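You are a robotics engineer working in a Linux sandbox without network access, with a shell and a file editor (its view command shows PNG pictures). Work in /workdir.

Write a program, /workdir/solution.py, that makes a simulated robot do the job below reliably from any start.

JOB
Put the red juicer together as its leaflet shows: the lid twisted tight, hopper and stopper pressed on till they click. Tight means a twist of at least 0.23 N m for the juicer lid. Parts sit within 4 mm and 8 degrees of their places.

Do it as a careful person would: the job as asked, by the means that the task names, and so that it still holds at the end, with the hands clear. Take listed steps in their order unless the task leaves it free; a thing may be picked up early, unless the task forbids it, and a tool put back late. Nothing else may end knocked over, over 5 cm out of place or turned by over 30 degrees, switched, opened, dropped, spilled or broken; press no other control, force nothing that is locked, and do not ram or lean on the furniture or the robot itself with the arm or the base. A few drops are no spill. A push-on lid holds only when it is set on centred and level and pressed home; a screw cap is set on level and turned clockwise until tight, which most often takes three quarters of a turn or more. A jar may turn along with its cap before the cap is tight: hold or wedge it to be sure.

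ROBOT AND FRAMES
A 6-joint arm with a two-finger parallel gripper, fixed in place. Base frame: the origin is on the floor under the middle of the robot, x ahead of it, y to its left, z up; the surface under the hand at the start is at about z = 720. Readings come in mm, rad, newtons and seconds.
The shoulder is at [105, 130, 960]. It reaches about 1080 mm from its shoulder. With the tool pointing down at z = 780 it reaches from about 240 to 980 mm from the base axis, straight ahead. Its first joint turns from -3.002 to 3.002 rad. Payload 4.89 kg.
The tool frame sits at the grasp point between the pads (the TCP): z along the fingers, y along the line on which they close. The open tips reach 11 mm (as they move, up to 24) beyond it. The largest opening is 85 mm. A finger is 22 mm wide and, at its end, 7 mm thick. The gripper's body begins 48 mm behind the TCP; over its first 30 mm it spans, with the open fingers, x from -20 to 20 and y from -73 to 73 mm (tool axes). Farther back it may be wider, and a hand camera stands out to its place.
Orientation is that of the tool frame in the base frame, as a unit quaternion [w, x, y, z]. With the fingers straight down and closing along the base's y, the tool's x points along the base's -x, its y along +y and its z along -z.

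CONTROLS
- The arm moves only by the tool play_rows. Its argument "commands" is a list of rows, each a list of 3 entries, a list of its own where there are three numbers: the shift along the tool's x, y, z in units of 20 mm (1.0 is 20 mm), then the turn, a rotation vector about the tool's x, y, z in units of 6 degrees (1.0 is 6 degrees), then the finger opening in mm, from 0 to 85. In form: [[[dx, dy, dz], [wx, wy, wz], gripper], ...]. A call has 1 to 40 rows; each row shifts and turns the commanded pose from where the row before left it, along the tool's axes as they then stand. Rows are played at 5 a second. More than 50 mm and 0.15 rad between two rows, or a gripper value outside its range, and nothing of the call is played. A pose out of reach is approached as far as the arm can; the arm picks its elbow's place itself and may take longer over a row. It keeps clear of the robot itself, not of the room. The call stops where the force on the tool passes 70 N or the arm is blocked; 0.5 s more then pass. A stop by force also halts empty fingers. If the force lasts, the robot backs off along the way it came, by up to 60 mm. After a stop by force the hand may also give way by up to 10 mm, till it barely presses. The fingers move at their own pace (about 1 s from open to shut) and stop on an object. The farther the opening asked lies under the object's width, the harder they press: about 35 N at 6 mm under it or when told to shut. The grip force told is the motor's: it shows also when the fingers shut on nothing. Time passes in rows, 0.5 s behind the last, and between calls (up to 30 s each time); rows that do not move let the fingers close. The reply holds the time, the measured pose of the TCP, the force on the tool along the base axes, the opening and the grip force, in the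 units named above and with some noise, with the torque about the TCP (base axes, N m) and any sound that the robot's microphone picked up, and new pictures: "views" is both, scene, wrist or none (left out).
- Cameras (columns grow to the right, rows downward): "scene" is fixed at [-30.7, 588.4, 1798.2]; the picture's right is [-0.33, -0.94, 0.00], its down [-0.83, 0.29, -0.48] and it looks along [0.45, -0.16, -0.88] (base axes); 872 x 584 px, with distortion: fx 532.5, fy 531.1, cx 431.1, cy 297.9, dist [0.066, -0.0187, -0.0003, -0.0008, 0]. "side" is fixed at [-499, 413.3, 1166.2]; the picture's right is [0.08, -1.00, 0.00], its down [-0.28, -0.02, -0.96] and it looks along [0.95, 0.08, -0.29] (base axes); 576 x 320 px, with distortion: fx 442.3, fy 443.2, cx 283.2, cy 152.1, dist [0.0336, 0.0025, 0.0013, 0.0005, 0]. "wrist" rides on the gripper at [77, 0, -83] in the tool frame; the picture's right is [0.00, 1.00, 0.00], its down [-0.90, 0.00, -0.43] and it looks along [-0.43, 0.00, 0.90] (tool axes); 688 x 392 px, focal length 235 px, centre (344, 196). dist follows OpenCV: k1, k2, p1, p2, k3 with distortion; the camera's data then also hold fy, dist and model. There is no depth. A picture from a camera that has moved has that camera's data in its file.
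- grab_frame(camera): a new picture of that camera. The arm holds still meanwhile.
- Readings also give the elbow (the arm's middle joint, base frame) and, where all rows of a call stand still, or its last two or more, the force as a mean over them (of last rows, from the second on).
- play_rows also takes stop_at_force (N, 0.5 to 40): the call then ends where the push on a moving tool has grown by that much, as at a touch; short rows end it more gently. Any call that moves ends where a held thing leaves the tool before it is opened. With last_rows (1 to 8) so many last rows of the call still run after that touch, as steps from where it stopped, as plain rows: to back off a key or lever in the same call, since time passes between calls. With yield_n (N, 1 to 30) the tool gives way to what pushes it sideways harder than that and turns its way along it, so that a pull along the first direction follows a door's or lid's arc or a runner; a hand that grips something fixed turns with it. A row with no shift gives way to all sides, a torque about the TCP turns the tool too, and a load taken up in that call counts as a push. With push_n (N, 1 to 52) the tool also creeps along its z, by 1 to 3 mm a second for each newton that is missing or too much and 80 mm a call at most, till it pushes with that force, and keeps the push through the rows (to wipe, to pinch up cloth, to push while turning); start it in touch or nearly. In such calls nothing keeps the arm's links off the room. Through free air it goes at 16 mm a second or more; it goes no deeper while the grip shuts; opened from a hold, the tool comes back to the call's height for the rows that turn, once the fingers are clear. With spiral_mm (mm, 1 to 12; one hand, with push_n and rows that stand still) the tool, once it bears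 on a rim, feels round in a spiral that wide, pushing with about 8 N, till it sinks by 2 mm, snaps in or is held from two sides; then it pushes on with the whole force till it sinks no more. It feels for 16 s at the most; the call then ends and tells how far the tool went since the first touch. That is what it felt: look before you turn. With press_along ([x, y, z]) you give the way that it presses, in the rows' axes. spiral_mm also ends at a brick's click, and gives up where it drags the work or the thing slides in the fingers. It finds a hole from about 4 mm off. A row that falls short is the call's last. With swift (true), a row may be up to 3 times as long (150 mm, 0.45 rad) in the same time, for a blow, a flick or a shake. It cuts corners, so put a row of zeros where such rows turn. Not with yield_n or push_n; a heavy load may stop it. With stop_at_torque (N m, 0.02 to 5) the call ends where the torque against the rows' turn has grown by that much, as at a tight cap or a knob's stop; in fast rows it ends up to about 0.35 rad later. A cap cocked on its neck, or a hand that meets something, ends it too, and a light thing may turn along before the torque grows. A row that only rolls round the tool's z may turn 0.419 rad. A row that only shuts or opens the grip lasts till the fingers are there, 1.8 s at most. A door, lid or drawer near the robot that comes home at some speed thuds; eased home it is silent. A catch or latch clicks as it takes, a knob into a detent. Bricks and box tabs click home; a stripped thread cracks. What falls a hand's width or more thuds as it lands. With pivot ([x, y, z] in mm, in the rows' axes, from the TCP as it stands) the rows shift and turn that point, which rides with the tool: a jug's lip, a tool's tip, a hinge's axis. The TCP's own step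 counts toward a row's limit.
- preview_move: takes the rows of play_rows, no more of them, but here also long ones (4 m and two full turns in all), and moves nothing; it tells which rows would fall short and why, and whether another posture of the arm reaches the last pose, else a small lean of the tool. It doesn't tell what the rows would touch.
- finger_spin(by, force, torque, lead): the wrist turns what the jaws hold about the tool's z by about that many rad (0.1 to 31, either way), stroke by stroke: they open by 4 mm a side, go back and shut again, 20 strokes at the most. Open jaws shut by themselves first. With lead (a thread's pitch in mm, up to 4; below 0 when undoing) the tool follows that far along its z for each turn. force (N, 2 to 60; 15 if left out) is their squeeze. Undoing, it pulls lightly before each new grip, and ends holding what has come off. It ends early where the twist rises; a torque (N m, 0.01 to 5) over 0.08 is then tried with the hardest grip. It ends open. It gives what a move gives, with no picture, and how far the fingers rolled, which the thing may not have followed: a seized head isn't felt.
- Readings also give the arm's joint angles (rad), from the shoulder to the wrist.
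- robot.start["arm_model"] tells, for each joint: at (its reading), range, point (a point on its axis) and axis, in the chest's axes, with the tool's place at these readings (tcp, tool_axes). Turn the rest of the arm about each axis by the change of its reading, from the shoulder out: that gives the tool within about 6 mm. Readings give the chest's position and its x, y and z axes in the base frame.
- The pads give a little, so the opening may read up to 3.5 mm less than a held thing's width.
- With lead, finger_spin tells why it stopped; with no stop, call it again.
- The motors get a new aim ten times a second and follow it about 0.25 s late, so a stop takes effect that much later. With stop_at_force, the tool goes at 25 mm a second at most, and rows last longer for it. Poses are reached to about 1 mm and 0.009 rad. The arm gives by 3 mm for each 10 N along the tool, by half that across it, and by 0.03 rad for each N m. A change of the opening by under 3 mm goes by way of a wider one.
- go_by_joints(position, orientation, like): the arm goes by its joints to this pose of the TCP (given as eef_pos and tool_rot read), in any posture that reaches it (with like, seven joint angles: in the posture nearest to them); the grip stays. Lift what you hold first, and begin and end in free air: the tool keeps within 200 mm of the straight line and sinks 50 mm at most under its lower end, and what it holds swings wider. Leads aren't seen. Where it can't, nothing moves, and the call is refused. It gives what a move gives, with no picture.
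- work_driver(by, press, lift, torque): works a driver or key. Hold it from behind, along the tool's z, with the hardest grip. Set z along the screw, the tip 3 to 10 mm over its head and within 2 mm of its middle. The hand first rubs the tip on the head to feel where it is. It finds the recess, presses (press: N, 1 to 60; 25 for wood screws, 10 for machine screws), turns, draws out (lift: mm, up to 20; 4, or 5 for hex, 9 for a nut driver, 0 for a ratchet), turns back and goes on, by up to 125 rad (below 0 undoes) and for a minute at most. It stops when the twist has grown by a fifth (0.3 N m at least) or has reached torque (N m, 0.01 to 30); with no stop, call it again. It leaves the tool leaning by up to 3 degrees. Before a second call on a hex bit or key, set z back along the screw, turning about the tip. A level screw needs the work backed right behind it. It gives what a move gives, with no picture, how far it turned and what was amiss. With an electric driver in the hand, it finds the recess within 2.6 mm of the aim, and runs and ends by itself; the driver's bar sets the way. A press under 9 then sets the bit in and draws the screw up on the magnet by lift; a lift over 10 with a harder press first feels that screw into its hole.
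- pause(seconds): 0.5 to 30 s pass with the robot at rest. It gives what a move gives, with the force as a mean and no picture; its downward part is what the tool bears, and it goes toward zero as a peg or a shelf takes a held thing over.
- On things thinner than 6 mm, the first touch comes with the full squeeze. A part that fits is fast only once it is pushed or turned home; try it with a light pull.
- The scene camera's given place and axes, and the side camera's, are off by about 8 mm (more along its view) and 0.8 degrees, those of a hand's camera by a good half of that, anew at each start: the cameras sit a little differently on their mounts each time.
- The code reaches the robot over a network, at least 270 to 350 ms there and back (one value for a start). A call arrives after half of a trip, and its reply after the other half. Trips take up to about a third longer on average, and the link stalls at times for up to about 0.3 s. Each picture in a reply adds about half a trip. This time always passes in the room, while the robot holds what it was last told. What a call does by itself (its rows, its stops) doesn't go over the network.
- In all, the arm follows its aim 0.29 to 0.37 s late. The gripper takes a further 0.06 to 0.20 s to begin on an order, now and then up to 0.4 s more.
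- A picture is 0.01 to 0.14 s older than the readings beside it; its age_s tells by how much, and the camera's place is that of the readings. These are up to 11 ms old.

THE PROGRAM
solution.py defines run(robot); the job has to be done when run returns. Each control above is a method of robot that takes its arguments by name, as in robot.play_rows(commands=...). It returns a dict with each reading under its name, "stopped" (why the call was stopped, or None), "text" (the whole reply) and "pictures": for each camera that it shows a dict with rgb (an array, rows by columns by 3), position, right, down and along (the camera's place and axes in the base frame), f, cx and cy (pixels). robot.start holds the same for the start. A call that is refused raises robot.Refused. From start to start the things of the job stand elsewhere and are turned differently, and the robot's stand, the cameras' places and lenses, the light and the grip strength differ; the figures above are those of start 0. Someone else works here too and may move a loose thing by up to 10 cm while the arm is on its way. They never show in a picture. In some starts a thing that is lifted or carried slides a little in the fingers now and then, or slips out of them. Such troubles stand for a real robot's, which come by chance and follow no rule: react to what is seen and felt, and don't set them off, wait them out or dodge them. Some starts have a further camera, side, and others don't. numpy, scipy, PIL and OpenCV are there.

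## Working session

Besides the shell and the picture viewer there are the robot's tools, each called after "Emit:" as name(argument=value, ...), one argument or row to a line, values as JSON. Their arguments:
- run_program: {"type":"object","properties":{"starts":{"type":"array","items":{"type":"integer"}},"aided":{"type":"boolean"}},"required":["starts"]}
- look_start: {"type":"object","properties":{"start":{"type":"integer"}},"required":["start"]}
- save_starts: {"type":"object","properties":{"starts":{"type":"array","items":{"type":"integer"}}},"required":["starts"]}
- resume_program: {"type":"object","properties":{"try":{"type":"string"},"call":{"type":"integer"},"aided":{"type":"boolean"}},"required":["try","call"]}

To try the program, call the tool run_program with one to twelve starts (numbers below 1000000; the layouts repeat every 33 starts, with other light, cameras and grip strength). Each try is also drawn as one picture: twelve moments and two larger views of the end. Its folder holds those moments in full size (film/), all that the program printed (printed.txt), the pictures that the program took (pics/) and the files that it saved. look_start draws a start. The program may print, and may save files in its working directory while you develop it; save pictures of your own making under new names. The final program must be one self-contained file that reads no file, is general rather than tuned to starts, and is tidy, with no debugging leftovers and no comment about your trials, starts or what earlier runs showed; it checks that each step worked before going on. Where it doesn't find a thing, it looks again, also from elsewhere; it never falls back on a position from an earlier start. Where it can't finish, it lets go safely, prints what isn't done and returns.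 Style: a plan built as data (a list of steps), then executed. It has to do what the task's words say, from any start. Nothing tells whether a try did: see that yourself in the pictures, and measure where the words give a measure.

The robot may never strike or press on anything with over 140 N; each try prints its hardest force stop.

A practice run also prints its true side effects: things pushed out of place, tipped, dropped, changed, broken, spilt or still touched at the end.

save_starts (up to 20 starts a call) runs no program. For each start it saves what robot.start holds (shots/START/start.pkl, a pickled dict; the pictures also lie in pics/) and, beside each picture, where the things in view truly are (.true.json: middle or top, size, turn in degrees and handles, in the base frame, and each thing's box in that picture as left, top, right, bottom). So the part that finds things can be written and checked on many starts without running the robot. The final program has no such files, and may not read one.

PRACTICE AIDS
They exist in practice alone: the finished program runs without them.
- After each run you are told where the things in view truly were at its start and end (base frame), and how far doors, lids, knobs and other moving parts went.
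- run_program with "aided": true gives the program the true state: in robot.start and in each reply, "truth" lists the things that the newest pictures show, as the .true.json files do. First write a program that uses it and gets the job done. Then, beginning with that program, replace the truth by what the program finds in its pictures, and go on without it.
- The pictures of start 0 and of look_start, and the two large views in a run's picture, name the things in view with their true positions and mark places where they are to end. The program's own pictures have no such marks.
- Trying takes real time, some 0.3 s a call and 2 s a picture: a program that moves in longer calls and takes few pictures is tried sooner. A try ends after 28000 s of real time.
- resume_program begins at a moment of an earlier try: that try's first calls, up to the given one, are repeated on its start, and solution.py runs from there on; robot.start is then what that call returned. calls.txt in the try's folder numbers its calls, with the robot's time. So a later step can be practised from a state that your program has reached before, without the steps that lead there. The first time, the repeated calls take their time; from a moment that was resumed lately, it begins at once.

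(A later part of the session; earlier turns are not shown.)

```bash
cd /workdir; cat src/c_find.py
```

```text
# ---------------------------------------------------------------- finding things

COLOURS = {  # ranges of hue (degrees), saturation and brightness
    "red": ((-14, 16), (0.45, 2), (0.1, 2)),
    "orange": ((17, 58), (0.6, 2), (0.3, 2)),
    "amber": ((24, 52), (0.57, 2), (0.25, 2)),
    "dark": ((-999, 999), (-1, 0.7), (-1, 0.36)),
    "grey": ((-999, 999), (-1, 0.4), (-1, 0.52)),
    "clear": ((-999, 999), (-1, 0.45), (0.27, 2)),
    "white": ((-999, 999), (-1, 0.33), (0.3, 2)),
    "print": ((-999, 999), (-1, 0.33), (0.6, 2)),
}


def has_colour(rgb, colour):
    """How well each pixel fits a colour, from 0 to 1."""
    hsv = cv2.cvtColor(rgb.astype(np.float32) / 255, cv2.COLOR_RGB2HSV)
    hsv[..., 0] = (hsv[..., 0] + 180) % 360 - 180
    hsv[..., 1] *= 1 + 10 * np.maximum(hsv[..., 2] - 0.92, 0)  # bright light bleaches
    low, high = np.array(COLOURS[colour], np.float32).T
    return np.clip(0.5 + np.minimum(hsv - low, high - hsv) / np.float32([8, 0.14, 0.12]), 0, 1).min(axis=-1)


def colour_share(shape, frame, paint, views, others=()):
    """The share of a shape's painted points that show their colour."""
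    colour, points = paint
    seen = [sample(view.rgb, view.project(carry(frame, shown[:, :3]))[None])
            for view in views if len(shown := view.visible(shape, frame, points, others))]
    return float(has_colour(np.hstack(seen), colour).mean()) if seen else 0.5


def likeness(shape, frame, views, others=()):
    """How well the pictures show a shape at a pose, by edges and colour: over 0.4 or so if it is there."""
    return agreement(shape, frame, views, others) * min(1.0, 0.3 + 1.2 * colour_share(shape, frame, shape.paint,
                                                                                      views, others))


class Sweep:
    """What the pictures show on level planes over a patch of the table."""

    CELL, LAYER = 2.0, 8.0

    def __init__(self, views, middle, half):
        self.views, self.layers = views, {}
        self.corner = middle @ shift(-half[0], -half[1])
        self.size = tuple(int(2 * side / self.CELL) for side in half)

    def layer(self, index):
        """Edges, as a doubled angle, and the pictures themselves on one plane, each with its weight."""
        if index not in self.layers:
            columns, rows = np.meshgrid(*(np.arange(count) * self.CELL for count in self.size))
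            cells = carry(self.corner, np.dstack([columns, rows, 0 * rows + index * self.LAYER]))
            edges, total, pictures = 0, 0.3, []
            for view in self.views:
                pixels = view.project(cells)
                weight = sample(view.free, pixels).astype(np.float32)
                if weight.any():
                    picture = sample(cv2.GaussianBlur(view.rgb, (3, 3), 0.6), pixels)
                    xx, xy, yy = cv2.split(edge_tensor(picture, view.grain, shadows=4))
                    scale = weight / (cv2.dilate(xx + yy, np.ones((5, 5))) + 1.5)
                    edges, total = edges + np.array([xx - yy, 2 * xy]) * scale, total + weight
                    pictures.append((picture, weight))
            edges = [cv2.GaussianBlur(part, (0, 0), 1.2) for part in (edges + np.zeros((2, *rows.shape))) / total]
            self.layers[index] = np.float32(edges), [(picture, weight / total) for picture, weight in pictures]
        return self.layers[index]

    def gather(self, field, points, weights):
        """For each cell, the weighted sum of a field at points round it."""
        reach = int(np.abs(points[:, :2]).max() / self.CELL) + 2
        kernel = np.zeros((2 * reach + 1, 2 * reach + 1), np.float32)
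        columns, rows = (np.rint(points[:, :2] / self.CELL).astype(int) + reach).T
        np.add.at(kernel, (rows, columns), weights)
        return cv2.filter2D(field, -1, kernel, borderType=cv2.BORDER_CONSTANT)

    def template(self, shape, rest, samples):
        """Samples of a resting shape, with the share of views from above that show each."""
        back = inverse(rest)
        eyes = [(170 * np.cos(t), 170 * np.sin(t), 380) for t in np.arange(6) * np.pi / 3]
        weights = np.mean([~shape.hides(samples[:, :3], carry(back, eye), True) for eye in eyes], axis=0)
        return carry(rest, samples[:, :3]), samples[:, 3:] @ rest[:3, :3].T, weights

    def guesses(self, shape, rest):
        """The poses at which a shape that rests in this way fits, the best first."""
        rest = shift(*-carry(rest, shape.middle)[:2]) @ rest
        points, along, weights = self.template(shape, rest, shape.outline(carry(inverse(rest), (1, 1, 900))))
        weights = weights * (np.abs(along[:, 2]) < 0.6)
        painted, _, shown = self.template(shape, rest, shape.paint[1])
        levels, paint_levels = (np.rint(p[:, 2] / self.LAYER).astype(int) for p in (points, painted))
        colours = {level: sum(has_colour(picture, shape.paint[0]) * weight for picture, weight in self.layer(level)[1])
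                   + np.zeros(self.size[::-1], np.float32) for level in set(paint_levels[shown > 0])}
        upright = abs(rest[2, 2]) > 0.99
        yaws = np.arange(0, (shape.repeats or 1) if upright else 360, 12 if upright else 18)
        maps = []
        for yaw in yaws:
            turned = turn("z", yaw)
            doubled = 2 * (np.arctan2(along[:, 1], along[:, 0]) + np.radians(yaw + 90))
            edges = sum(self.gather(field, carry(turned, points[levels == level]), (weights * part)[levels == level])
                        for level in set(levels[weights > 0])
                        for field, part in zip(self.layer(level)[0], (np.cos(doubled), np.sin(doubled))))
            colour = sum(self.gather(field, carry(turned, painted[paint_levels == level]), shown[paint_levels == level])
                         for level, field in colours.items())
            maps.append(edges / weights.sum() * (0.15 + (colour + 0.01) / (shown.sum() + 0.02)))
        maps = np.array(maps)
        peaks = (maps == maximum_filter(maps, (99 if upright else 5, 15, 15), mode="wrap")) & (maps > 0)
        for index, row, column in np.argwhere(peaks)[np.argsort(-maps[peaks])]:
            yield self.corner @ shift(column * self.CELL, row * self.CELL) @ turn("z", yaws[index]) @ rest


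def apart(shape, frame, others):
    """Whether a shape would lie neither within one of the others, nor round it, nor through it."""
    middle, skin = carry(frame, shape.middle), carry(frame, shape.skin)
    return all(length((middle - carry(place, other.middle))[:2]) > 0.6 * max(shape.radius, min(other.radius, 64))
               and np.mean(other.distance(carry(inverse(place), skin)) < 0) < 0.07 for other, place in others
               if length(middle - carry(place, other.middle)) < shape.reach + other.reach)


def lodged(shape, frame, others):
    """Whether a shape would rest on the others or in them, neither floating nor sunk into their walls."""
    skin = carry(frame, shape.skin[::2])
    gaps = np.min([0 * skin[:, 0] + 99, *(other.distance(carry(inverse(place), skin)) for other, place in others)], 0)
    return gaps.min() < 8 and np.mean(gaps < -6) < 0.05


def best_views(views, shape, frame, count=4):
    """The views that show most of a shape, from nearest."""
    points = carry(frame, shape.edges[::3, :3])
    worth = [view.shows(points).mean() ** 2 / length(view.camera[:3, 3] - frame[:3, 3]) for view in views]
    return [views[index] for index in np.argsort(worth)[::-1][:count] if worth[index] > 0]


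def search(shape, sweep, others=(), count=3, rests=None, start=7.0, possible=apart):
    """The `possible` pose that suits a shape best, with its likeness."""
    best, most = None, 0.0
    for rest in rests or shape.rests():
        guesses = (guess for guess in sweep.guesses(shape, rest) if possible(shape, guess, others))
        for guess in islice(guesses, count if abs(rest[2, 2]) > 0.99 else 2 * count):
            views = best_views(sweep.views, shape, guess)
            near = [(other, place) for other, place in others if length(place[:2, 3] - guess[:2, 3]) < 300]
            if views:
                pixels = start * views[0].focal / length(views[0].camera[:3, 3] - guess[:3, 3])
                frame = fit(shape, guess, views, near, pixels, slack=(9, 9, 6, 12, 12, 15))[0]
                score = likeness(shape, frame, views, near) * (1.0 if rest[2, 2] > 0.99 else 0.88)
                if score > most and possible(shape, frame, near):
                    best, most = frame, score
                if most > 0.5:
                    return best, most
    return best, most
```

```bash
cd /workdir; cat src/h_job.py
```

```text
# ---------------------------------------------------------------- handling parts

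class Hand:
    """Picks parts up, carries them and sets them down."""

    def __init__(self, eyes, chooser):
        self.eyes, self.chooser = eyes, chooser
        self.pilot, self.arm, self.room = eyes.pilot, eyes.arm, eyes.room
        self.name = self.grip = self.held = None   # what is held, how, and its pose in the tool frame
        self.usual = 0.0                           # how well it has matched in the fingers
        self.failed = []                           # tool poses at which a grip has failed

    def pick(self, name, grip, on_part, views):
        arm, planned = self.arm, self.room.places[name] @ on_part
        arm.opening = grip.opening
        view = self.pilot.travel(planned @ shift(z=-APPROACH), look=True)
        self.eyes.measure(name, [*views, view], start=2, twins=False)
        self.expect(name, view)
        target = self.room.places[name] @ on_part
        if length(spread_out(np.array([target - planned]), hand_skin(grip.opening))).max() > 30:
            raise Trouble(f"the {name} does not lie as it seemed to")
        if arm.follow([arm.toward(target @ shift(z=-9))], stop_at_force=6):
            arm.follow([arm.toward(target)], look=True, stop_at_force=6)
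        self.expect(name, arm.view or arm.look())
        if length(arm.tool[:3, 3] - target[:3, 3]) > 4:
            self.failed.append(target)
            raise Trouble(f"the fingers met something on their way to the {name}")
        arm.set_fingers(grip.width - 8, 4)
        if abs(arm.width - grip.width) > 3.2:
            self.failed.append(target)
            arm.set_fingers(grip.opening, 3)
            raise Trouble(f"the fingers missed the {name}")
        self.name, self.grip = name, grip
        self.held = inverse(arm.tool) @ self.room.places.pop(name)
        self.usual, arm.opening = 0.0, 0.0
        arm.follow([shift(z=10) @ arm.aim, shift(z=35) @ arm.aim], look=True)
        self.remeasure()

    def expect(self, name, view):
        shape, others = SHAPES[name], self.room.others(name)
        place = self.room.places[name]
        if fit(shape, place, [view], others, 2, (0.3,) * 6)[1] < 0.22:
            raise Trouble(f"the {name} is no longer where it was")

    def holds(self):
        return self.name is not None and self.arm.width > max(self.grip.width - 5, 1.5)

    def remeasure(self):
        """Measure how the part sits in the fingers, where it may have slid."""
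        if not self.holds():
            raise Trouble(f"the {self.name} has slipped out")
        shape, tool, views = SHAPES[self.name], self.arm.tool, [self.arm.view]
        others = [(other, place) for other, place in self.eyes.known() if length(place[:2, 3] - tool[:2, 3]) < 200]
        rock = 0.4 if self.grip.width > 15 else 2.0  # pads on both sides of a part keep it parallel
        frame, score = fit(shape, tool @ self.held, views, others, 3, (3, 1, 3, rock, 3, 2), tool[:3, :3])
        if score < max(0.85 * self.usual, 0.4):
            pads = tool @ shift(z=tip_reach(self.arm.width) - 8)
            for sunk in (0, 6, 12):
                for swung in (-24, -12, 0, 12, 24):
                    guess = shift(z=-sunk) @ pads @ turn("y", swung) @ inverse(pads) @ tool @ self.held
                    slid, slid_score = fit(shape, guess, views, others, 6, (6, 2, 6, 2 * rock, 8, 3), tool[:3, :3])
                    if slid_score > score + 0.03:
                        frame, score = slid, slid_score
        self.usual = max(self.usual, score)
        self.held = inverse(tool) @ frame
        self.pilot.load = carry(self.held, shape.skin)

    def height(self, seat):
        return (self.arm.tool @ self.held)[2, 3] - seat.frame[2, 3]

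    def over(self, seat, height):
        return shift(z=height) @ seat.frame @ inverse(self.held)

    def bring(self, seat):
        """Carry the part over its seat; gives the seat as it suits the way the part is then held."""
        for _ in range(4):
            before = self.held
            suited = self.chooser.turned(self.name, self.grip, inverse(self.held), seat)[1]
            if suited is None:
                break
            self.pilot.travel(self.over(suited, seat.entry + 16), look=True)
            self.remeasure()
            if length(carry(before, SHAPES[self.name].skin) - self.pilot.load).max() < 4:
                return suited
            seat = replace(seat, frame=suited.frame)
        raise Trouble(f"the {self.name} sits badly in the fingers")

    def lower(self, seat):
        """Set the part into its seat by touch; where it bears on a rim, feel round for the way in."""
        arm, enough = self.arm, 3.5 + 1.2 * seat.drop
        for attempt, allowed in enumerate((1.0, 1.4, 5.0)):
            arm.settle(self.over(seat, seat.entry + 3), self.held[:3, 3])
            end = seat.drop - (4 if seat.drop < 3 else 1)
            free = arm.follow([arm.toward(self.over(seat, end))], look=True, stop_at_force=5)
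            self.remeasure()
            if self.height(seat) > enough and not free:
                if attempt or not seat.keyed:
                    arm.push(-UP, 10, spiral_mm=4)
                if seat.keyed:
                    self.find_key(seat, enough)
                arm.look()
                self.remeasure()
            on_rim = seat.drop and not free and self.height(seat) > seat.entry - 2.5
            caught = on_rim and length((arm.tool @ self.held - seat.frame)[:2, 3]) > allowed
            if self.height(seat) < enough and not caught:
                if free and seat.drop:
                    arm.settle(self.over(seat, end), self.held[:3, 3], within=1.0)
                return
            arm.follow([shift(z=seat.entry + 8 - self.height(seat)) @ arm.aim], look=True)
            self.remeasure()
        raise Trouble(f"the {self.name} does not go into its place")

    def find_key(self, seat, enough):
        """Turn the part bit by bit under a light push, till it sinks over the flats of the shaft."""
        arm, first, stops = self.arm, self.height(seat), 0
        ends = np.array([about(arm.tool @ self.held, degrees) @ inverse(self.held) for degrees in (70, -70)])
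        way = 1 - 2 * self.chooser.costs(ends, hand_skin(self.grip.width), self.name, 0).argmin()
        for _ in range(12):
            if self.height(seat) < enough or stops > 3 or not self.holds():
                break
            sinking = self.height(seat) < first - 3
            degrees = way * (3 if sinking else 7)
            arm.push(-UP, 9, [about(arm.aim @ self.held, degrees * min(share, 1)) @ inverse(self.held)
                              for share in np.arange(1, 8) / 3], stop_at_torque=0.2)
            if arm.stopped or sinking:  # it has caught the flats already
                way, stops = -way, stops + 1

    def lay_down(self):
        """Lower the part, however it is held, till it touches, and let it go."""
        arm = self.arm
        arm.follow([shift(z=self.room.board - arm.aim[2, 3]) @ arm.aim], stop_at_force=4)
        self.let_go()

    def let_go(self):
        self.room.places[self.name] = self.arm.tool @ self.held
        self.arm.set_fingers(self.grip.release, 3)
        self.forget()
        self.withdraw()

    def forget(self):
        self.name, self.pilot.load = None, np.zeros((0, 3))

    def withdraw(self):
        """Draw the empty fingers back till they can open wide."""
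        arm, hand = self.arm, hand_skin(85)
        poses = [arm.aim @ shift(z=-distance) for distance in range(15, 100, 15)]
        poses = [tool for tool in poses if self.pilot.kinematics.margin(tool) > -5] or poses[:1]
        gaps = self.room.clearance(spread_out(np.array(poses), hand), enough=10).min(axis=1)
        arm.follow([poses[np.argmax(gaps + 0.01 * (np.arange(len(poses)) > 1))]], stop_at_force=12)
        arm.opening = 85.0


# ---------------------------------------------------------------- the job

TWIST = 0.35  # N m; the lid has to take 0.23


@dataclass
class Step:
    part: str
    onto: str
    at: tuple          # where the part's foot ends, in the frame of what takes it
    entry: float       # how far above that the two first meet
    drop: float = 0.0  # how far above that the fingers let go at the least
    finish: str = ""   # "key", "twist", "press", or "tap" should it hang askew
    spread: int = 0    # the opening of the fingers that press or tap


PLAN = [
    Step("pulp cup", "base", (-POCKET, 0, 10), entry=4),
    Step("juice jug", "base", (POCKET, 0, 10), entry=4),
    Step("froth sieve", "juice jug", (0, 0, 76), entry=13),
    Step("bowl", "base", (0, 0, 135), entry=40),
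    Step("hub seal", "bowl", (0, 0, 5), entry=11, drop=8, finish="tap", spread=26),
    Step("wiper frame", "bowl", (0, 0, 4.5), entry=64, drop=18),
    Step("strainer", "bowl", (0, 0, 5), entry=63),
    Step("auger", "bowl", (0, 0, 16), entry=64, finish="key"),
    Step("lid", "bowl", (0, 0, 57), entry=12, finish="twist"),
    Step("hopper", "lid", (0, 0, 71.5), entry=14, finish="press", spread=85),
    Step("pusher", "hopper", (0, 0, -31), entry=50),
    Step("stopper", "bowl", (SPOUT_HOLE, 0, 10.5), entry=8, finish="press"),
]
LAST_LOOK = [step for step in PLAN if step.part in ("pulp cup", "froth sieve")]  # they lie loose under the work


class Fitter:
    """Carries out the steps of the plan."""

    def __init__(self, robot):
        self.arm, self.room = Arm(robot), Room()
        self.pilot = Pilot(self.arm, self.room)
        self.eyes, self.chooser = Eyes(self.pilot), Chooser(self.room, self.arm.kinematics)
        self.hand = Hand(self.eyes, self.chooser)
        self.left, self.shut_in = list(PLAN), []

    def seat(self, step):
        onto = levelled(SHAPES[step.onto], self.room.places[step.onto])
        return Seat(onto @ shift(*step.at), step.entry, step.drop, SHAPES[step.part].repeats, step.finish == "key")

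    def prepare(self):
        """Find everything, and note the parts that the growing juicer would shut in."""
        self.eyes.find_base()
        self.eyes.survey([name for name in SHAPES if name != "base"])
        for step in PLAN:
            if step.part not in self.room.places:
                self.eyes.locate(step.part)
        now = dict(self.room.places)
        base = now["base"][:2, 3]
        for step in PLAN:
            seat = self.seat(step)
            if now[step.part][:2, 3] @ unit(base) > length(base) - 100 and not self.chooser.choose(step.part, seat):
                self.shut_in.append(step.part)
            self.room.places[step.part] = seat.frame
        self.room.places = now

    def clear_ahead(self):
        """Bring those parts forward, as soon as they can be gripped."""
        for name in list(self.shut_in):
            if name not in self.room.places or self.way_aside(name):
                self.set_aside(name, self.eyes.locate(name))

    def spare_seats(self, name):
        """Free places on the board before the juicer, with the part upright or else on its side."""
        shape, base = SHAPES[name], self.room.bench
        spots = np.array([carry(base, (along, -195 + shape.radius + behind, 0))
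                          for along in range(-400, 401, 20) for behind in (5, 25, 45, 65)])
        gaps = self.room.clearance(spots + 12 * UP, skip=(name,), floor=-np.inf, enough=shape.radius + 80)
        worth = gaps - 0.1 * np.abs(length(spots[:, :2]) - 620)
        chosen = []
        for index in np.argsort(-worth):
            if gaps[index] > shape.radius + 15 and all(length(spots[index] - spot) > 90 for spot in chosen):
                chosen.append(spots[index])
        for rest in sorted(shape.rests()[:-1], key=lambda rest: angle(rest[:3, 2], UP)):
            for spot in chosen[:3]:
                yield Seat(shift(*spot) @ shift(*-carry(rest, shape.middle)[:2]) @ rest, entry=2)

    def way_aside(self, name):
        """A grip and a free place that suit each other; None if there are none."""
        choices = (self.chooser.choose(name, seat, self.hand.failed, among)
                   for among in (GRIPS[name], awkward(GRIPS[name])) for seat in self.spare_seats(name))
        return next(filter(None, choices), None)

    def set_aside(self, name, views):
        """Stand a part where it can be gripped better, or else a loose part that is in the way of that."""
        if choice := self.way_aside(name):
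            return self.move(name, choice, views, choice[2])
        places = self.room.places
        for other in [step.part for step in self.left if step.part != name and step.part in places]:
            if length(places[other][:2, 3] - places[name][:2, 3]) < 220:
                place = places.pop(other)
                helps = self.way_aside(name)
                places[other] = place
                if helps and self.way_aside(other):
                    return self.set_aside(other, self.eyes.locate(other))
        raise Trouble(f"the {name} can't be gripped where it lies")

    def move(self, name, choice, views, seat):
        grip, on_part, suited = choice
        self.hand.pick(name, grip, on_part, views)
        self.hand.lower(self.hand.bring(replace(seat, frame=suited.frame)))
        self.hand.let_go()
        self.shut_in = [other for other in self.shut_in if other != name]

    def sits(self, step):
        """Whether the part, as last measured, lies in its seat."""
        shape, seat = SHAPES[step.part], self.seat(step)
        error = inverse(seat.frame) @ self.room.places[step.part]
        off = carry(error, shape.middle) - shape.middle
        turned = (heading(error[:3, 0]) + shape.repeats / 2) % shape.repeats - shape.repeats / 2 if shape.repeats else 0
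        if step.finish == "press" and self.arm.clicked:
            return length(off) < 7
        return length(off[:2]) < 3.6 and abs(off[2]) < 3.5 and angle(error[:3, 2], UP) < 5 and abs(turned) < 6

    def near(self, step, beside, lean):
        """Whether the part is on or over its seat, to within so many mm and degrees."""
        place = self.room.places[step.part]
        return length((place - self.seat(step).frame)[:2, 3]) < beside and angle(place[:3, 2], UP) < lean

    def look(self, step):
        """Find the part. If it seems to lie just beside its seat, measure anew what takes it."""
        views = self.eyes.locate(step.part)
        if self.near(step, 12, 12) and not self.sits(step):
            self.eyes.follow_up(step.onto, views)
        return views

    def carry_out(self, step):
        name = step.part
        self.clear_ahead()
        views = self.look(step)
        if step.finish == "tap" and self.near(step, 5, 35) and not self.sits(step):
            views = self.press(step, (8,))
        if not self.sits(step):
            if name == "stopper":
                self.aim_at_spout()
            for left in (3, 2, 1, 0):
                if choice := self.chooser.choose(name, self.seat(step), self.hand.failed):
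                    break
                if not left:
                    raise Trouble(f"no grip on the {name} suits its place")
                self.set_aside(name, views)
                views = self.eyes.locate(name)
            self.arm.clicked = False
            self.move(name, choice, views, self.seat(step))
            self.room.places[name] = self.nearest_seat(step)
            self.look(step)
        if step.finish == "press" and not self.arm.clicked and self.near(step, 4, 8):
            self.press(step, (12, 20, 30))
        if not self.sits(step):
            raise Trouble(f"the {name} does not sit in its place")
        if step.finish == "twist":
            self.twist(step)

    def nearest_seat(self, step):
        """The seat's pose, turned as the part was when it was let go."""
        frame = self.seat(step).frame
        return about(frame, heading(self.room.places[step.part][:3, 0]) - heading(frame[:3, 0]))

    def aim_at_spout(self):
        """Measure anew how the bowl is turned, which the lid's twist may have changed."""
        shape, bowl = SHAPES["bowl"], self.room.places["bowl"]
        hole = carry(bowl, (SPOUT_HOLE, 0, 18))
        views = [self.pilot.look_at(hole, 150, -bowl[:3, :3] @ (0.5, side, 1)) for side in (-0.3, 0.3)]
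        spout = replace(shape, edges=shape.edges[shape.edges[:, 0] > 66], flanks=())
        frame, score = fit(spout, bowl, views, self.room.others("bowl"), 5, (2, 2, 1, 0.02, 0.02, 2))
        if score > 0.25:
            self.room.places["bowl"] = frame

    def twist(self, step):
        arm, lid = self.arm, self.room.places[step.part]
        arm.opening = 64.0
        tool = arm.kinematics.tool(carry(lid, (0, 0, 58 + tip_reach(46))), -UP, -60)
        self.pilot.travel(tool @ shift(z=-APPROACH))
        arm.follow([arm.toward(tool @ shift(z=-5))], stop_at_force=6)
        arm.settle(tool, (0, 0, 0), within=0.7)
        tight = any(arm.twist(TWIST)[1] for _ in range(3)) and arm.twist(TWIST)[1]
        self.hand.withdraw()
        self.look(step)
        if not (tight and self.sits(step)):
            raise Trouble(f"the {step.part} is not tight")

    def press(self, step, forces):
        """Press on a part from above, on its higher side and ever harder, till it clicks; gives new views of it."""
        arm, place = self.arm, self.room.places[step.part]
        arm.opening = step.spread
        top = carry(place, (0, 0, SHAPES[step.part].height))
        tools = np.array([shift(*top) @ turn("z", yaw) @ turn("y", 180 + lean) @ shift(z=-tip_reach(step.spread))
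                          for lean in ([0] if step.spread else [12, 24, 36]) for yaw in range(0, 360, 15)])
        costs = self.chooser.costs(shift(z=2) @ tools, hand_skin(step.spread), step.part, 25)
        costs += 60 * np.abs(tools[:, :2, 0] @ place[:2, 2])
        if np.isinf(costs.min()):
            raise Trouble(f"the {step.part} can't be reached for pressing")
        self.pilot.travel(shift(z=25) @ tools[costs.argmin()])
        arm.follow([arm.toward(shift(z=-4) @ tools[costs.argmin()])], stop_at_force=4)
        for force in forces:
            if not arm.clicked:
                arm.push(-UP, force)
        arm.follow([shift(z=30) @ arm.aim])
        self.hand.withdraw()
        return self.look(step)

    def put_back(self, upright):
        """Take the held part to a free place, and stand it up there if that is asked and can be done."""
        hand = self.hand
        self.arm.follow([shift(z=10) @ self.arm.aim], look=True)
        hand.remeasure()
        seats = list(self.spare_seats(hand.name))
        if not seats:
            raise Trouble(f"there is no place to put the {hand.name} down")
        for seat in seats if upright else ():
            if self.chooser.turned(hand.name, hand.grip, inverse(hand.held), seat)[1]:
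                hand.lower(hand.bring(seat))
                return hand.let_go()
        over = self.arm.kinematics.tool(seats[0].frame[:3, 3] + (SHAPES[hand.name].reach + 40) * UP, -UP, 0)
        self.pilot.travel(over @ shift(*-self.pilot.load.mean(axis=0)))
        hand.lay_down()

    def recover(self, first):
        """Get the hand empty and clear after a mishap."""
        hand = self.hand
        if hand.holds():
            self.put_back(upright=first)
        elif hand.name:
            name, below = hand.name, (self.arm.tool @ hand.held)[:3, 3] * (1, 1, 0) + self.room.board * UP
            hand.forget()
            hand.withdraw()
            if not self.eyes.search_round(name, below, 320):
                self.eyes.search_aloft(name, below)
        else:
            hand.withdraw()

    def persist(self, action, tries=7):
        """Do something, and after a mishap tidy up and do it again."""
        for left in range(tries - 1, -1, -1):
            try:
                return action()
            except Trouble as trouble:
                print(trouble)
                for attempt in range(3):
                    try:
                        self.recover(first=not attempt)
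                        break
                    except Trouble as further:
                        print(further)
                if not left or self.hand.name:
                    raise

    def retire(self):
        """Set down what is still held, and take the hand up and away from the juicer."""
        if self.hand.holds():
            self.hand.lay_down()
        self.pilot.travel(self.arm.kinematics.tool(np.array([450, 0, self.room.board + 380]), -UP, 0))


def run(robot):
    fitter = Fitter(robot)
    left = fitter.left
    try:
        fitter.persist(fitter.prepare, tries=2)
        for steps in (PLAN, LAST_LOOK):
            left[:] = steps
            while left:
                fitter.arm.clicked = False
                fitter.persist(lambda: fitter.carry_out(left[0]))
                left.pop(0)
    except Trouble as trouble:
        print(f"Giving up: {trouble}.")
    try:
        fitter.retire()
    except Trouble as trouble:
        print(f"The hand is not clear: {trouble}.")
    print("Not done: " + ", ".join(step.part for step in left) if left else "The juicer is put together.")
```

```bash
cd /workdir; cat src/e_room.py src/f_grips.py
```

```text
# ---------------------------------------------------------------- what stands where

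class Room:
    """The table, the things on it, and the leaflet and wall behind the juicer."""

    def __init__(self):
        self.board = 720.0 + BOARD
        self.bench = None   # a pose under the juicer, with x along the board and y toward the wall
        self.places = {}

    def others(self, name, within=330.0):
        """Shapes and poses of the known things that stand near this one."""
        here = self.places[name][:3, 3]
        return [(SHAPES[other], place) for other, place in self.places.items()
                if other != name and length(place[:2, 3] - here[:2]) < within]

    def ground(self, points):
        """The height of the board under each point, or beside it that of the table."""
        along, behind, _ = np.moveaxis(carry(inverse(self.bench), points), -1, 0)
        return self.board - BOARD * ((np.abs(along + 10) > 493) | (np.abs(behind + 35) > 170))

    def clearance(self, points, skip=(), floor=None, enough=40.0):
        """The distance of each point from the nearest obstacle, up to `enough`."""
        gaps = np.minimum(points[..., 2] - (self.board if floor is None else floor), enough)
        if self.bench is not None:
            along, behind, up = np.moveaxis(carry(inverse(self.bench), points), -1, 0)
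            leaflet = np.max([0.89 * (170 + 0.5 * up - behind), along + 90, up - 275], axis=0)
            gaps = np.minimum(gaps, np.minimum(leaflet, 330 - behind))
        for name, place in self.places.items():
            shape = SHAPES[name]
            if name not in skip:
                near = length(points - carry(place, shape.middle)) < shape.reach + enough
                if near.any():
                    gaps[near] = np.minimum(gaps[near], shape.distance(carry(inverse(place), points[near])))
        return gaps


def spread_out(tools, points):
    """Points of the tool frame as they lie at each of several tool poses."""
    return points @ np.swapaxes(tools[:, :3, :3], 1, 2) + tools[:, None, :3, 3]


class Pilot:
    """Takes the hand, and what it carries, about the room without touching anything."""

    def __init__(self, arm, room):
        self.arm, self.room, self.kinematics = arm, room, arm.kinematics
        self.load = np.zeros((0, 3))

    def room_for(self, tools, body, **options):
        """The least gap between the room and the hand or wrist at each tool pose."""
        hand = self.room.clearance(spread_out(tools, body), **options).min(axis=1)
        wrist = self.room.clearance(self.kinematics.balls(tools), enough=100).min(axis=1) - Kinematics.GIRTH
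        return np.minimum(hand, wrist)

    def raised(self, tool, height):
        """The pose lifted to a height, and drawn in as far as the arm needs for that."""
        position, roll = tool[:3, 3].copy(), self.kinematics.roll(tool)
        position[2] = max(position[2], height)
        for _ in range(30):
            lifted = self.kinematics.tool(position, tool[:3, 2], roll)
            if self.kinematics.margin(lifted) > 0 or length(position[:2]) < 600:
                break
            position[:2] -= 10 * unit(position[:2])
        return lifted

    def trace(self, corners):
        """Poses along a way with these corners; a last leg downward is taken slowly."""
        legs = [(a, b) for a, b in zip(corners, corners[1:]) if not np.allclose(a, b, atol=0.01)]
        poses = [tool for a, b in legs for tool in self.kinematics.between(a, b)]
        if len(poses) > 1 and poses[-2][2, 3] > poses[-1][2, 3] + 15:
            poses[-1:] = self.kinematics.between(poses[-2], poses[-1], step=14)
        return poses or corners[-1:]

    def spare(self, corners, body):
        """How much more room than it should have a way leaves; minus infinity if it can't be taken."""
        tools = np.array([corners[0], *self.trace(corners)])
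        tools = np.concatenate([tools[[0, -1]], tools[1:-1], (tools[1:] + tools[:-1]) / 2])
        gaps, margins = self.room_for(tools, body), self.kinematics.margin(tools)
        if margins.min() < min(margins[0], 0) - 5 or gaps.min() < min(2, gaps[:2].min() - 2):
            return -np.inf
        wanted = np.min([gaps[end] - 2 + 0.3 * length(tools[:, :2, 3] - tools[end, :2, 3]) for end in (0, 1)], axis=0)
        return np.min(gaps - np.minimum(wanted, 26))

    def sagged(self, corners, body):
        """A raised way, let down wherever there is room, so that what slips out doesn't fall far."""
        start, first, last, end = corners
        tools = np.array([first, *self.kinematics.between(first, last, step=30)])
        heights, sinking = tools[:, 2, 3].copy(), np.ones(len(tools), bool)
        while sinking.any():
            lower = tools[sinking]
            lower[:, 2, 3] = heights[sinking] - 12
            sinking[sinking] = ((lower[:, 2, 3] > min(start[2, 3], end[2, 3])) & (self.room_for(lower, body) > 26)
                                & (self.kinematics.margin(lower) > 0))
            heights[sinking] -= 12
        heights[[0, -1]] = np.maximum(heights[[0, -1]], (start[2, 3], end[2, 3]))
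        apart = length(tools[:, None, :2, 3] - tools[None, :, :2, 3])
        heights = np.max(heights - 1.5 * apart, axis=1)
        tools[:, 2, 3] = np.minimum(np.maximum.accumulate(heights), np.maximum.accumulate(heights[::-1])[::-1])
        return [start, *tools, end]

    def route(self, start, end):
        """The lowest clear way between two poses."""
        body = np.vstack([hand_skin(self.arm.opening)[::2], self.load[::2]])
        best, most = None, -np.inf
        for height in [0, *np.arange(min(start[2, 3], end[2, 3]) + 30, self.room.board + 520, 35)]:
            corners = [start, self.raised(start, height), self.raised(end, height), end] if height else [start, end]
            if (spare := self.spare(corners, body)) > most:
                best, most = corners, spare
            if most >= 0:
                break
        if best is None:
            raise Trouble("there is no clear way for the hand")
        if len(self.load) and len(best) > 2 and self.spare(low := self.sagged(best, body), body) > min(most, 0) - 8:
            best = low
        return self.trace(best)

    def travel(self, target, look=False):
        if not self.arm.follow(self.route(self.arm.aim, target), look=look):
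            raise Trouble(f"the arm was stopped on its way ({self.arm.stopped})")
        return self.arm.view

    def viewpoint(self, point, distance, wanted=None, unlike=(), above=0.0, shows=None):
        """A pose to see a point from, with the hand at least so far `above` the board.

        The camera looks along `wanted` if it can, from elsewhere than in the views `unlike`, and
        past whatever might hide the thing that it `shows`.
        """
        outward = unit(np.append(point[:2] - self.kinematics.foot[:2], 0))
        tools = np.array([self.kinematics.tool(point, np.sin(lean) * outward - np.cos(lean) * UP, roll)
                          for lean in np.radians([-20, -10, 0, 12, 24, 36, 48]) for roll in range(-150, 151, 15)])
        cameras = tools @ self.arm.mount
        tools = np.tile(tools, (5, 1, 1, 1))
        for farther, group in zip((0, 35, 70, 120, 190), tools):
            group[:, :3, 3] += point - (distance + farther) * cameras[:, :3, 2] - cameras[:, :3, 3]
        tools[..., 2, 3] = np.maximum(tools[..., 2, 3], self.room.board + above)
        tools = tools[self.kinematics.margin(tools) > 6]
        cameras = tools @ self.arm.mount
        sights = cameras[:, :3, 2]
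        costs = 0.06 * np.abs(self.kinematics.roll(tools) - self.kinematics.roll(self.arm.aim))
        costs += 0.15 * angle(tools[:, :3, 2], -UP) + 0.2 * length(cameras[:, :3, 3] - point)
        costs += 0.8 * np.maximum(angle(sights, -UP) - 28, 0) if wanted is None else angle(sights, wanted)
        for view in unlike:
            costs += 1.5 * np.maximum(38 - angle(sights, point - view.camera[:3, 3]), 0)
        if shows:
            top = carry(self.room.places[shows], SHAPES[shows].edges[:, :3])
            top = top[top[:, 2] >= np.percentile(top[:, 2], 60) - 1]
            top = top[::len(top) // 10 + 1, None]
            rays = top + np.arange(5, 150, 5)[:, None] * unit(cameras[:, None, None, :3, 3] - top)
            blocked = self.room.clearance(rays, skip=(shows,), floor=-np.inf, enough=3).min(axis=-1) < 1.5
            costs += 80 * blocked.mean(axis=1)
        body = np.vstack([hand_skin(self.arm.opening)[::2], self.load[::2]])
        for batch in np.array_split(np.argsort(costs), len(costs) // 20 + 1):
            clear = batch[self.room_for(tools[batch], body) > 22]
            if len(clear):
                return tools[clear[0]]
        raise Trouble("a place can't be looked at")

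    def look_at(self, point, distance, wanted=None, **options):
        return self.travel(self.viewpoint(np.array(point, float), distance, wanted, **options), look=True)


# ---------------------------------------------------------------- grips

@dataclass
class Grip:
    """A way to hold a part, which can be repeated every `every` degrees round the part's axis."""

    frame: np.ndarray   # the tool's pose on the part
    width: float        # of the part between the pads
    opening: float      # of the fingers as they come
    release: float      # and as they go
    cost: float
    every: int = 15
    gap: float = 0.8    # that the hand must keep from other things


def grips(point, width, bite, pitches=(0, 15, 30, 45, 60, 75, 90), facing=np.eye(4), play=9.0, release=10.0,
          cost=0.0, every=15):
    """Grips with the pads `bite` mm past a point. They close along y and point down, or are turned by `facing`."""
    level = shift(*point) @ facing @ turn("y", 180)
    flips = (0, 180) if point[0] or point[1] else (0,)
    return [Grip(level @ turn("y", pitch) @ turn("z", flip) @ shift(z=bite - tip_reach(width)), width,
                 width + 2 * play, width + release, cost + 0.12 * abs(pitch), every)
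            for pitch in sorted({*pitches, *(-p for p in pitches)}) for flip in flips]


def box_grips(height, bite, wall):
    """Grips across a box of 84 by 58 mm, and pinches of its short and long walls."""
    return (grips((0, 0, height), 58, bite, play=10, every=180)
            + grips((42 - wall / 2, 0, height), wall, bite, facing=turn("z", 90), cost=4, every=180)
            + grips((0, 29 - wall / 2, height), wall, bite, cost=4, every=180))


APPROACH = 48.0                           # from how far back the fingers come
FROM_FOOT = (75, 90, 105, 120, 135, 150)  # pitches for a part that has to be turned over first
GRIPS = {
    "pulp cup": box_grips(77, 11, 2.5) + grips((0, 0, 16), 58, 11, FROM_FOOT, play=10, cost=6, every=180),
    "juice jug": box_grips(77, 11, 2.5) + grips((0, 0, 16), 58, 11, FROM_FOOT, play=10, cost=6, every=180),
    "froth sieve": box_grips(19, 3.5, 7.5) + grips((0, 0, 5), 50, 4, FROM_FOOT, cost=6, every=180),
    "bowl": grips((0, 57.5, 57), 4, 11) + grips((85, 0, 9), 20, 9, FROM_FOOT, cost=9, every=360),
    "hub seal": grips((0, 0, 9), 37.4, 3.5, (0, 8, 20, 40, 60), play=7, release=2.6),
    "wiper frame": grips((0, 50.9, 49), 6, 3.5),
    "strainer": grips((0, 47.5, 69), 13.5, 4.5) + grips((0, 34.5, 9), 4, 9, FROM_FOOT, cost=6),
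    "auger": (grips((0, 0, 60), 26, 7, (0, 10)) + grips((0, 0, 62), 26, 5, (20, 30, 45, 60, 75), cost=1)
              + grips((0, 0, 28), 57, 10, (45, 60, *FROM_FOOT), cost=20)),
    "lid": grips((0, 0, 70), 46, 12) + grips((0, 62.5, 11), 3, 10, FROM_FOOT, cost=9),
    "hopper": (grips((0, 43, 38), 4, 9, (0, 20, 40, 60), facing=turn("x", -45))
               + grips((0, 0, 8), 54, 8, FROM_FOOT, cost=6)),
    "pusher": (grips((0, 0, 76), 26, 10) + grips((0, 0, 34), 36, 9, (45, 60, *FROM_FOOT), cost=12)
               + grips((0, 0, 13), 36, 7, FROM_FOOT, play=7, cost=16)),
    "stopper": (grips((0, 0, 19), 18.6, 5, (0, 12, 24, 36, 48, 60, 75), play=7, release=8)
                + grips((0, 0, 14), 18.6, 5, FROM_FOOT, play=7, cost=6)),
}


def awkward(usual):
    """Shallow and slanting grips in between the usual ones, for a part that none of those can reach."""
    return [replace(grip, frame=grip.frame @ pads @ turn("xy", (slant, pitch)) @ shift(z=-1.5) @ inverse(pads),
                    opening=grip.width + 11, every=6 if grip.every < 90 else grip.every, cost=grip.cost + abs(slant),
                    gap=-1.0 if slant else grip.gap)
            for grip in usual for pads in [shift(z=tip_reach(grip.width) - 6)]
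            for pitch in (-5, 0, 5) for slant in ((0, -12, 12) if grip.width < 30 else (0,))]


@dataclass
class Seat:
    """Where a part is to go."""

    frame: np.ndarray
    entry: float = 0.0   # how far above that it first meets what takes it
    drop: float = 0.0    # how far above that the fingers have to let go
    repeats: int = 0     # every how many degrees the part may be turned there; 0 if at will
    keyed: bool = False  # whether it has to be turned till it finds a hexagonal shaft


class Chooser:
    """Chooses the grip that suits both where a part lies and where it goes."""

    def __init__(self, room, kinematics):
        self.room, self.kinematics = room, kinematics

    def costs(self, tools, hand, name, rise, least_gap=Grip.gap):
        """What speaks against each tool pose and the way to it; infinite where it can't be taken."""
        costs = np.full(len(tools), np.inf)
        backed = tools @ shift(z=-APPROACH)
        margin = np.min([self.kinematics.margin(poses) for poses in (tools, backed, shift(z=rise) @ tools)], axis=0)
        points = spread_out(tools, hand)
        usable = (margin > 0) & np.all(points[..., 2] > self.room.ground(points) + 2, axis=1)
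        if usable.any():
            poses = np.concatenate([tools[usable], (tools + backed)[usable] / 2, backed[usable]])
            gaps = self.room.clearance(spread_out(poses, hand), skip=(name,), floor=-np.inf, enough=16).min(axis=1)
            arm = self.room.clearance(self.kinematics.balls(poses), enough=80).min(axis=1) - Kinematics.GIRTH
            gap = np.minimum(gaps, arm - 4).reshape(3, -1).min(axis=0)
            costs[usable] = np.where(gap > least_gap, 24 / np.maximum(gap, 1.5) - 1.5 - np.minimum(gap, 0), np.inf)
        roll = np.abs(self.kinematics.roll(tools))
        return costs + 0.2 * np.maximum(35 - margin, 0) + 0.01 * roll + 0.03 * angle(tools[:, :3, 2], -UP)

    def placings(self, name, grip, frames, seat):
        """For each of the tool's poses on a part, the cost of setting it down so, and the drop that this needs."""
        hand = np.vstack([hand_skin(grip.width), hand_skin(grip.release)])
        costs, drops = np.full(len(frames), np.inf), np.zeros(len(frames))
        for drop in seat.drop + np.array([0, 2, 4, 6, 9, 12, 16, 21, 26, 32]):
            left = np.isinf(costs)
            if not left.any() or drop > max(seat.entry - 2, seat.drop):
                break
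            tools = shift(z=drop) @ seat.frame @ frames[left]
            costs[left] = 0.5 * self.costs(tools, hand, name, seat.entry + 16 - drop) + 0.4 * drop
            drops[left] = drop
        return costs, drops

    def turned(self, name, grip, on_part, seat):
        """The seat, turned and with a drop to suit the way that a part is held; None if there is none."""
        if not SHAPES[name].repeats and angle(seat.frame[:3, 2], UP) > 5:  # rolled so that the hand is on top
            seat = replace(seat, frame=seat.frame @ turn("z", heading(-seat.frame[2, :3]) - heading(on_part[:3, 2])))
        yaws = np.arange(0, 360, seat.repeats or 15)
        spins = np.array([inverse(seat.frame) @ about(seat.frame, yaw) for yaw in yaws])
        costs, drops = self.placings(name, grip, spins @ on_part, seat)
        costs += 5 * (seat.frame @ spins)[:, :2, 2] @ unit(seat.frame[:2, 3])  # a lying part's top toward the robot
        best = np.argmin(costs + 0.01 * np.minimum(yaws, 360 - yaws))
        if np.isfinite(costs[best]):
            return costs[best], replace(seat, frame=seat.frame @ spins[best], drop=drops[best])
        return np.inf, None

    def choose(self, name, seat, avoid=(), among=None):
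        """The best grip, the tool's pose on the part, and the seat to suit; None if there is none."""
        shape, place = SHAPES[name], self.room.places[name]
        best, lowest = None, np.inf
        for grip in sorted(among or GRIPS[name], key=lambda grip: grip.cost):
            if grip.cost >= lowest:
                break
            frames = np.array([turn("z", yaw) @ grip.frame for yaw in range(0, 360, grip.every)])
            picks = grip.cost + self.costs(place @ frames, hand_skin(grip.opening), name, 40, grip.gap)
            for tool in avoid:
                picks += 8 * (np.abs(place @ frames - tool)[:, :3, :3].max(axis=(1, 2)) < 0.4)
            for index in np.argsort(picks)[:None if shape.repeats else 1]:
                if picks[index] < lowest:
                    cost, suited = self.turned(name, grip, frames[index], seat)
                    if picks[index] + cost < lowest:
                        best, lowest = (grip, frames[index], suited), picks[index] + cost
        return best
```

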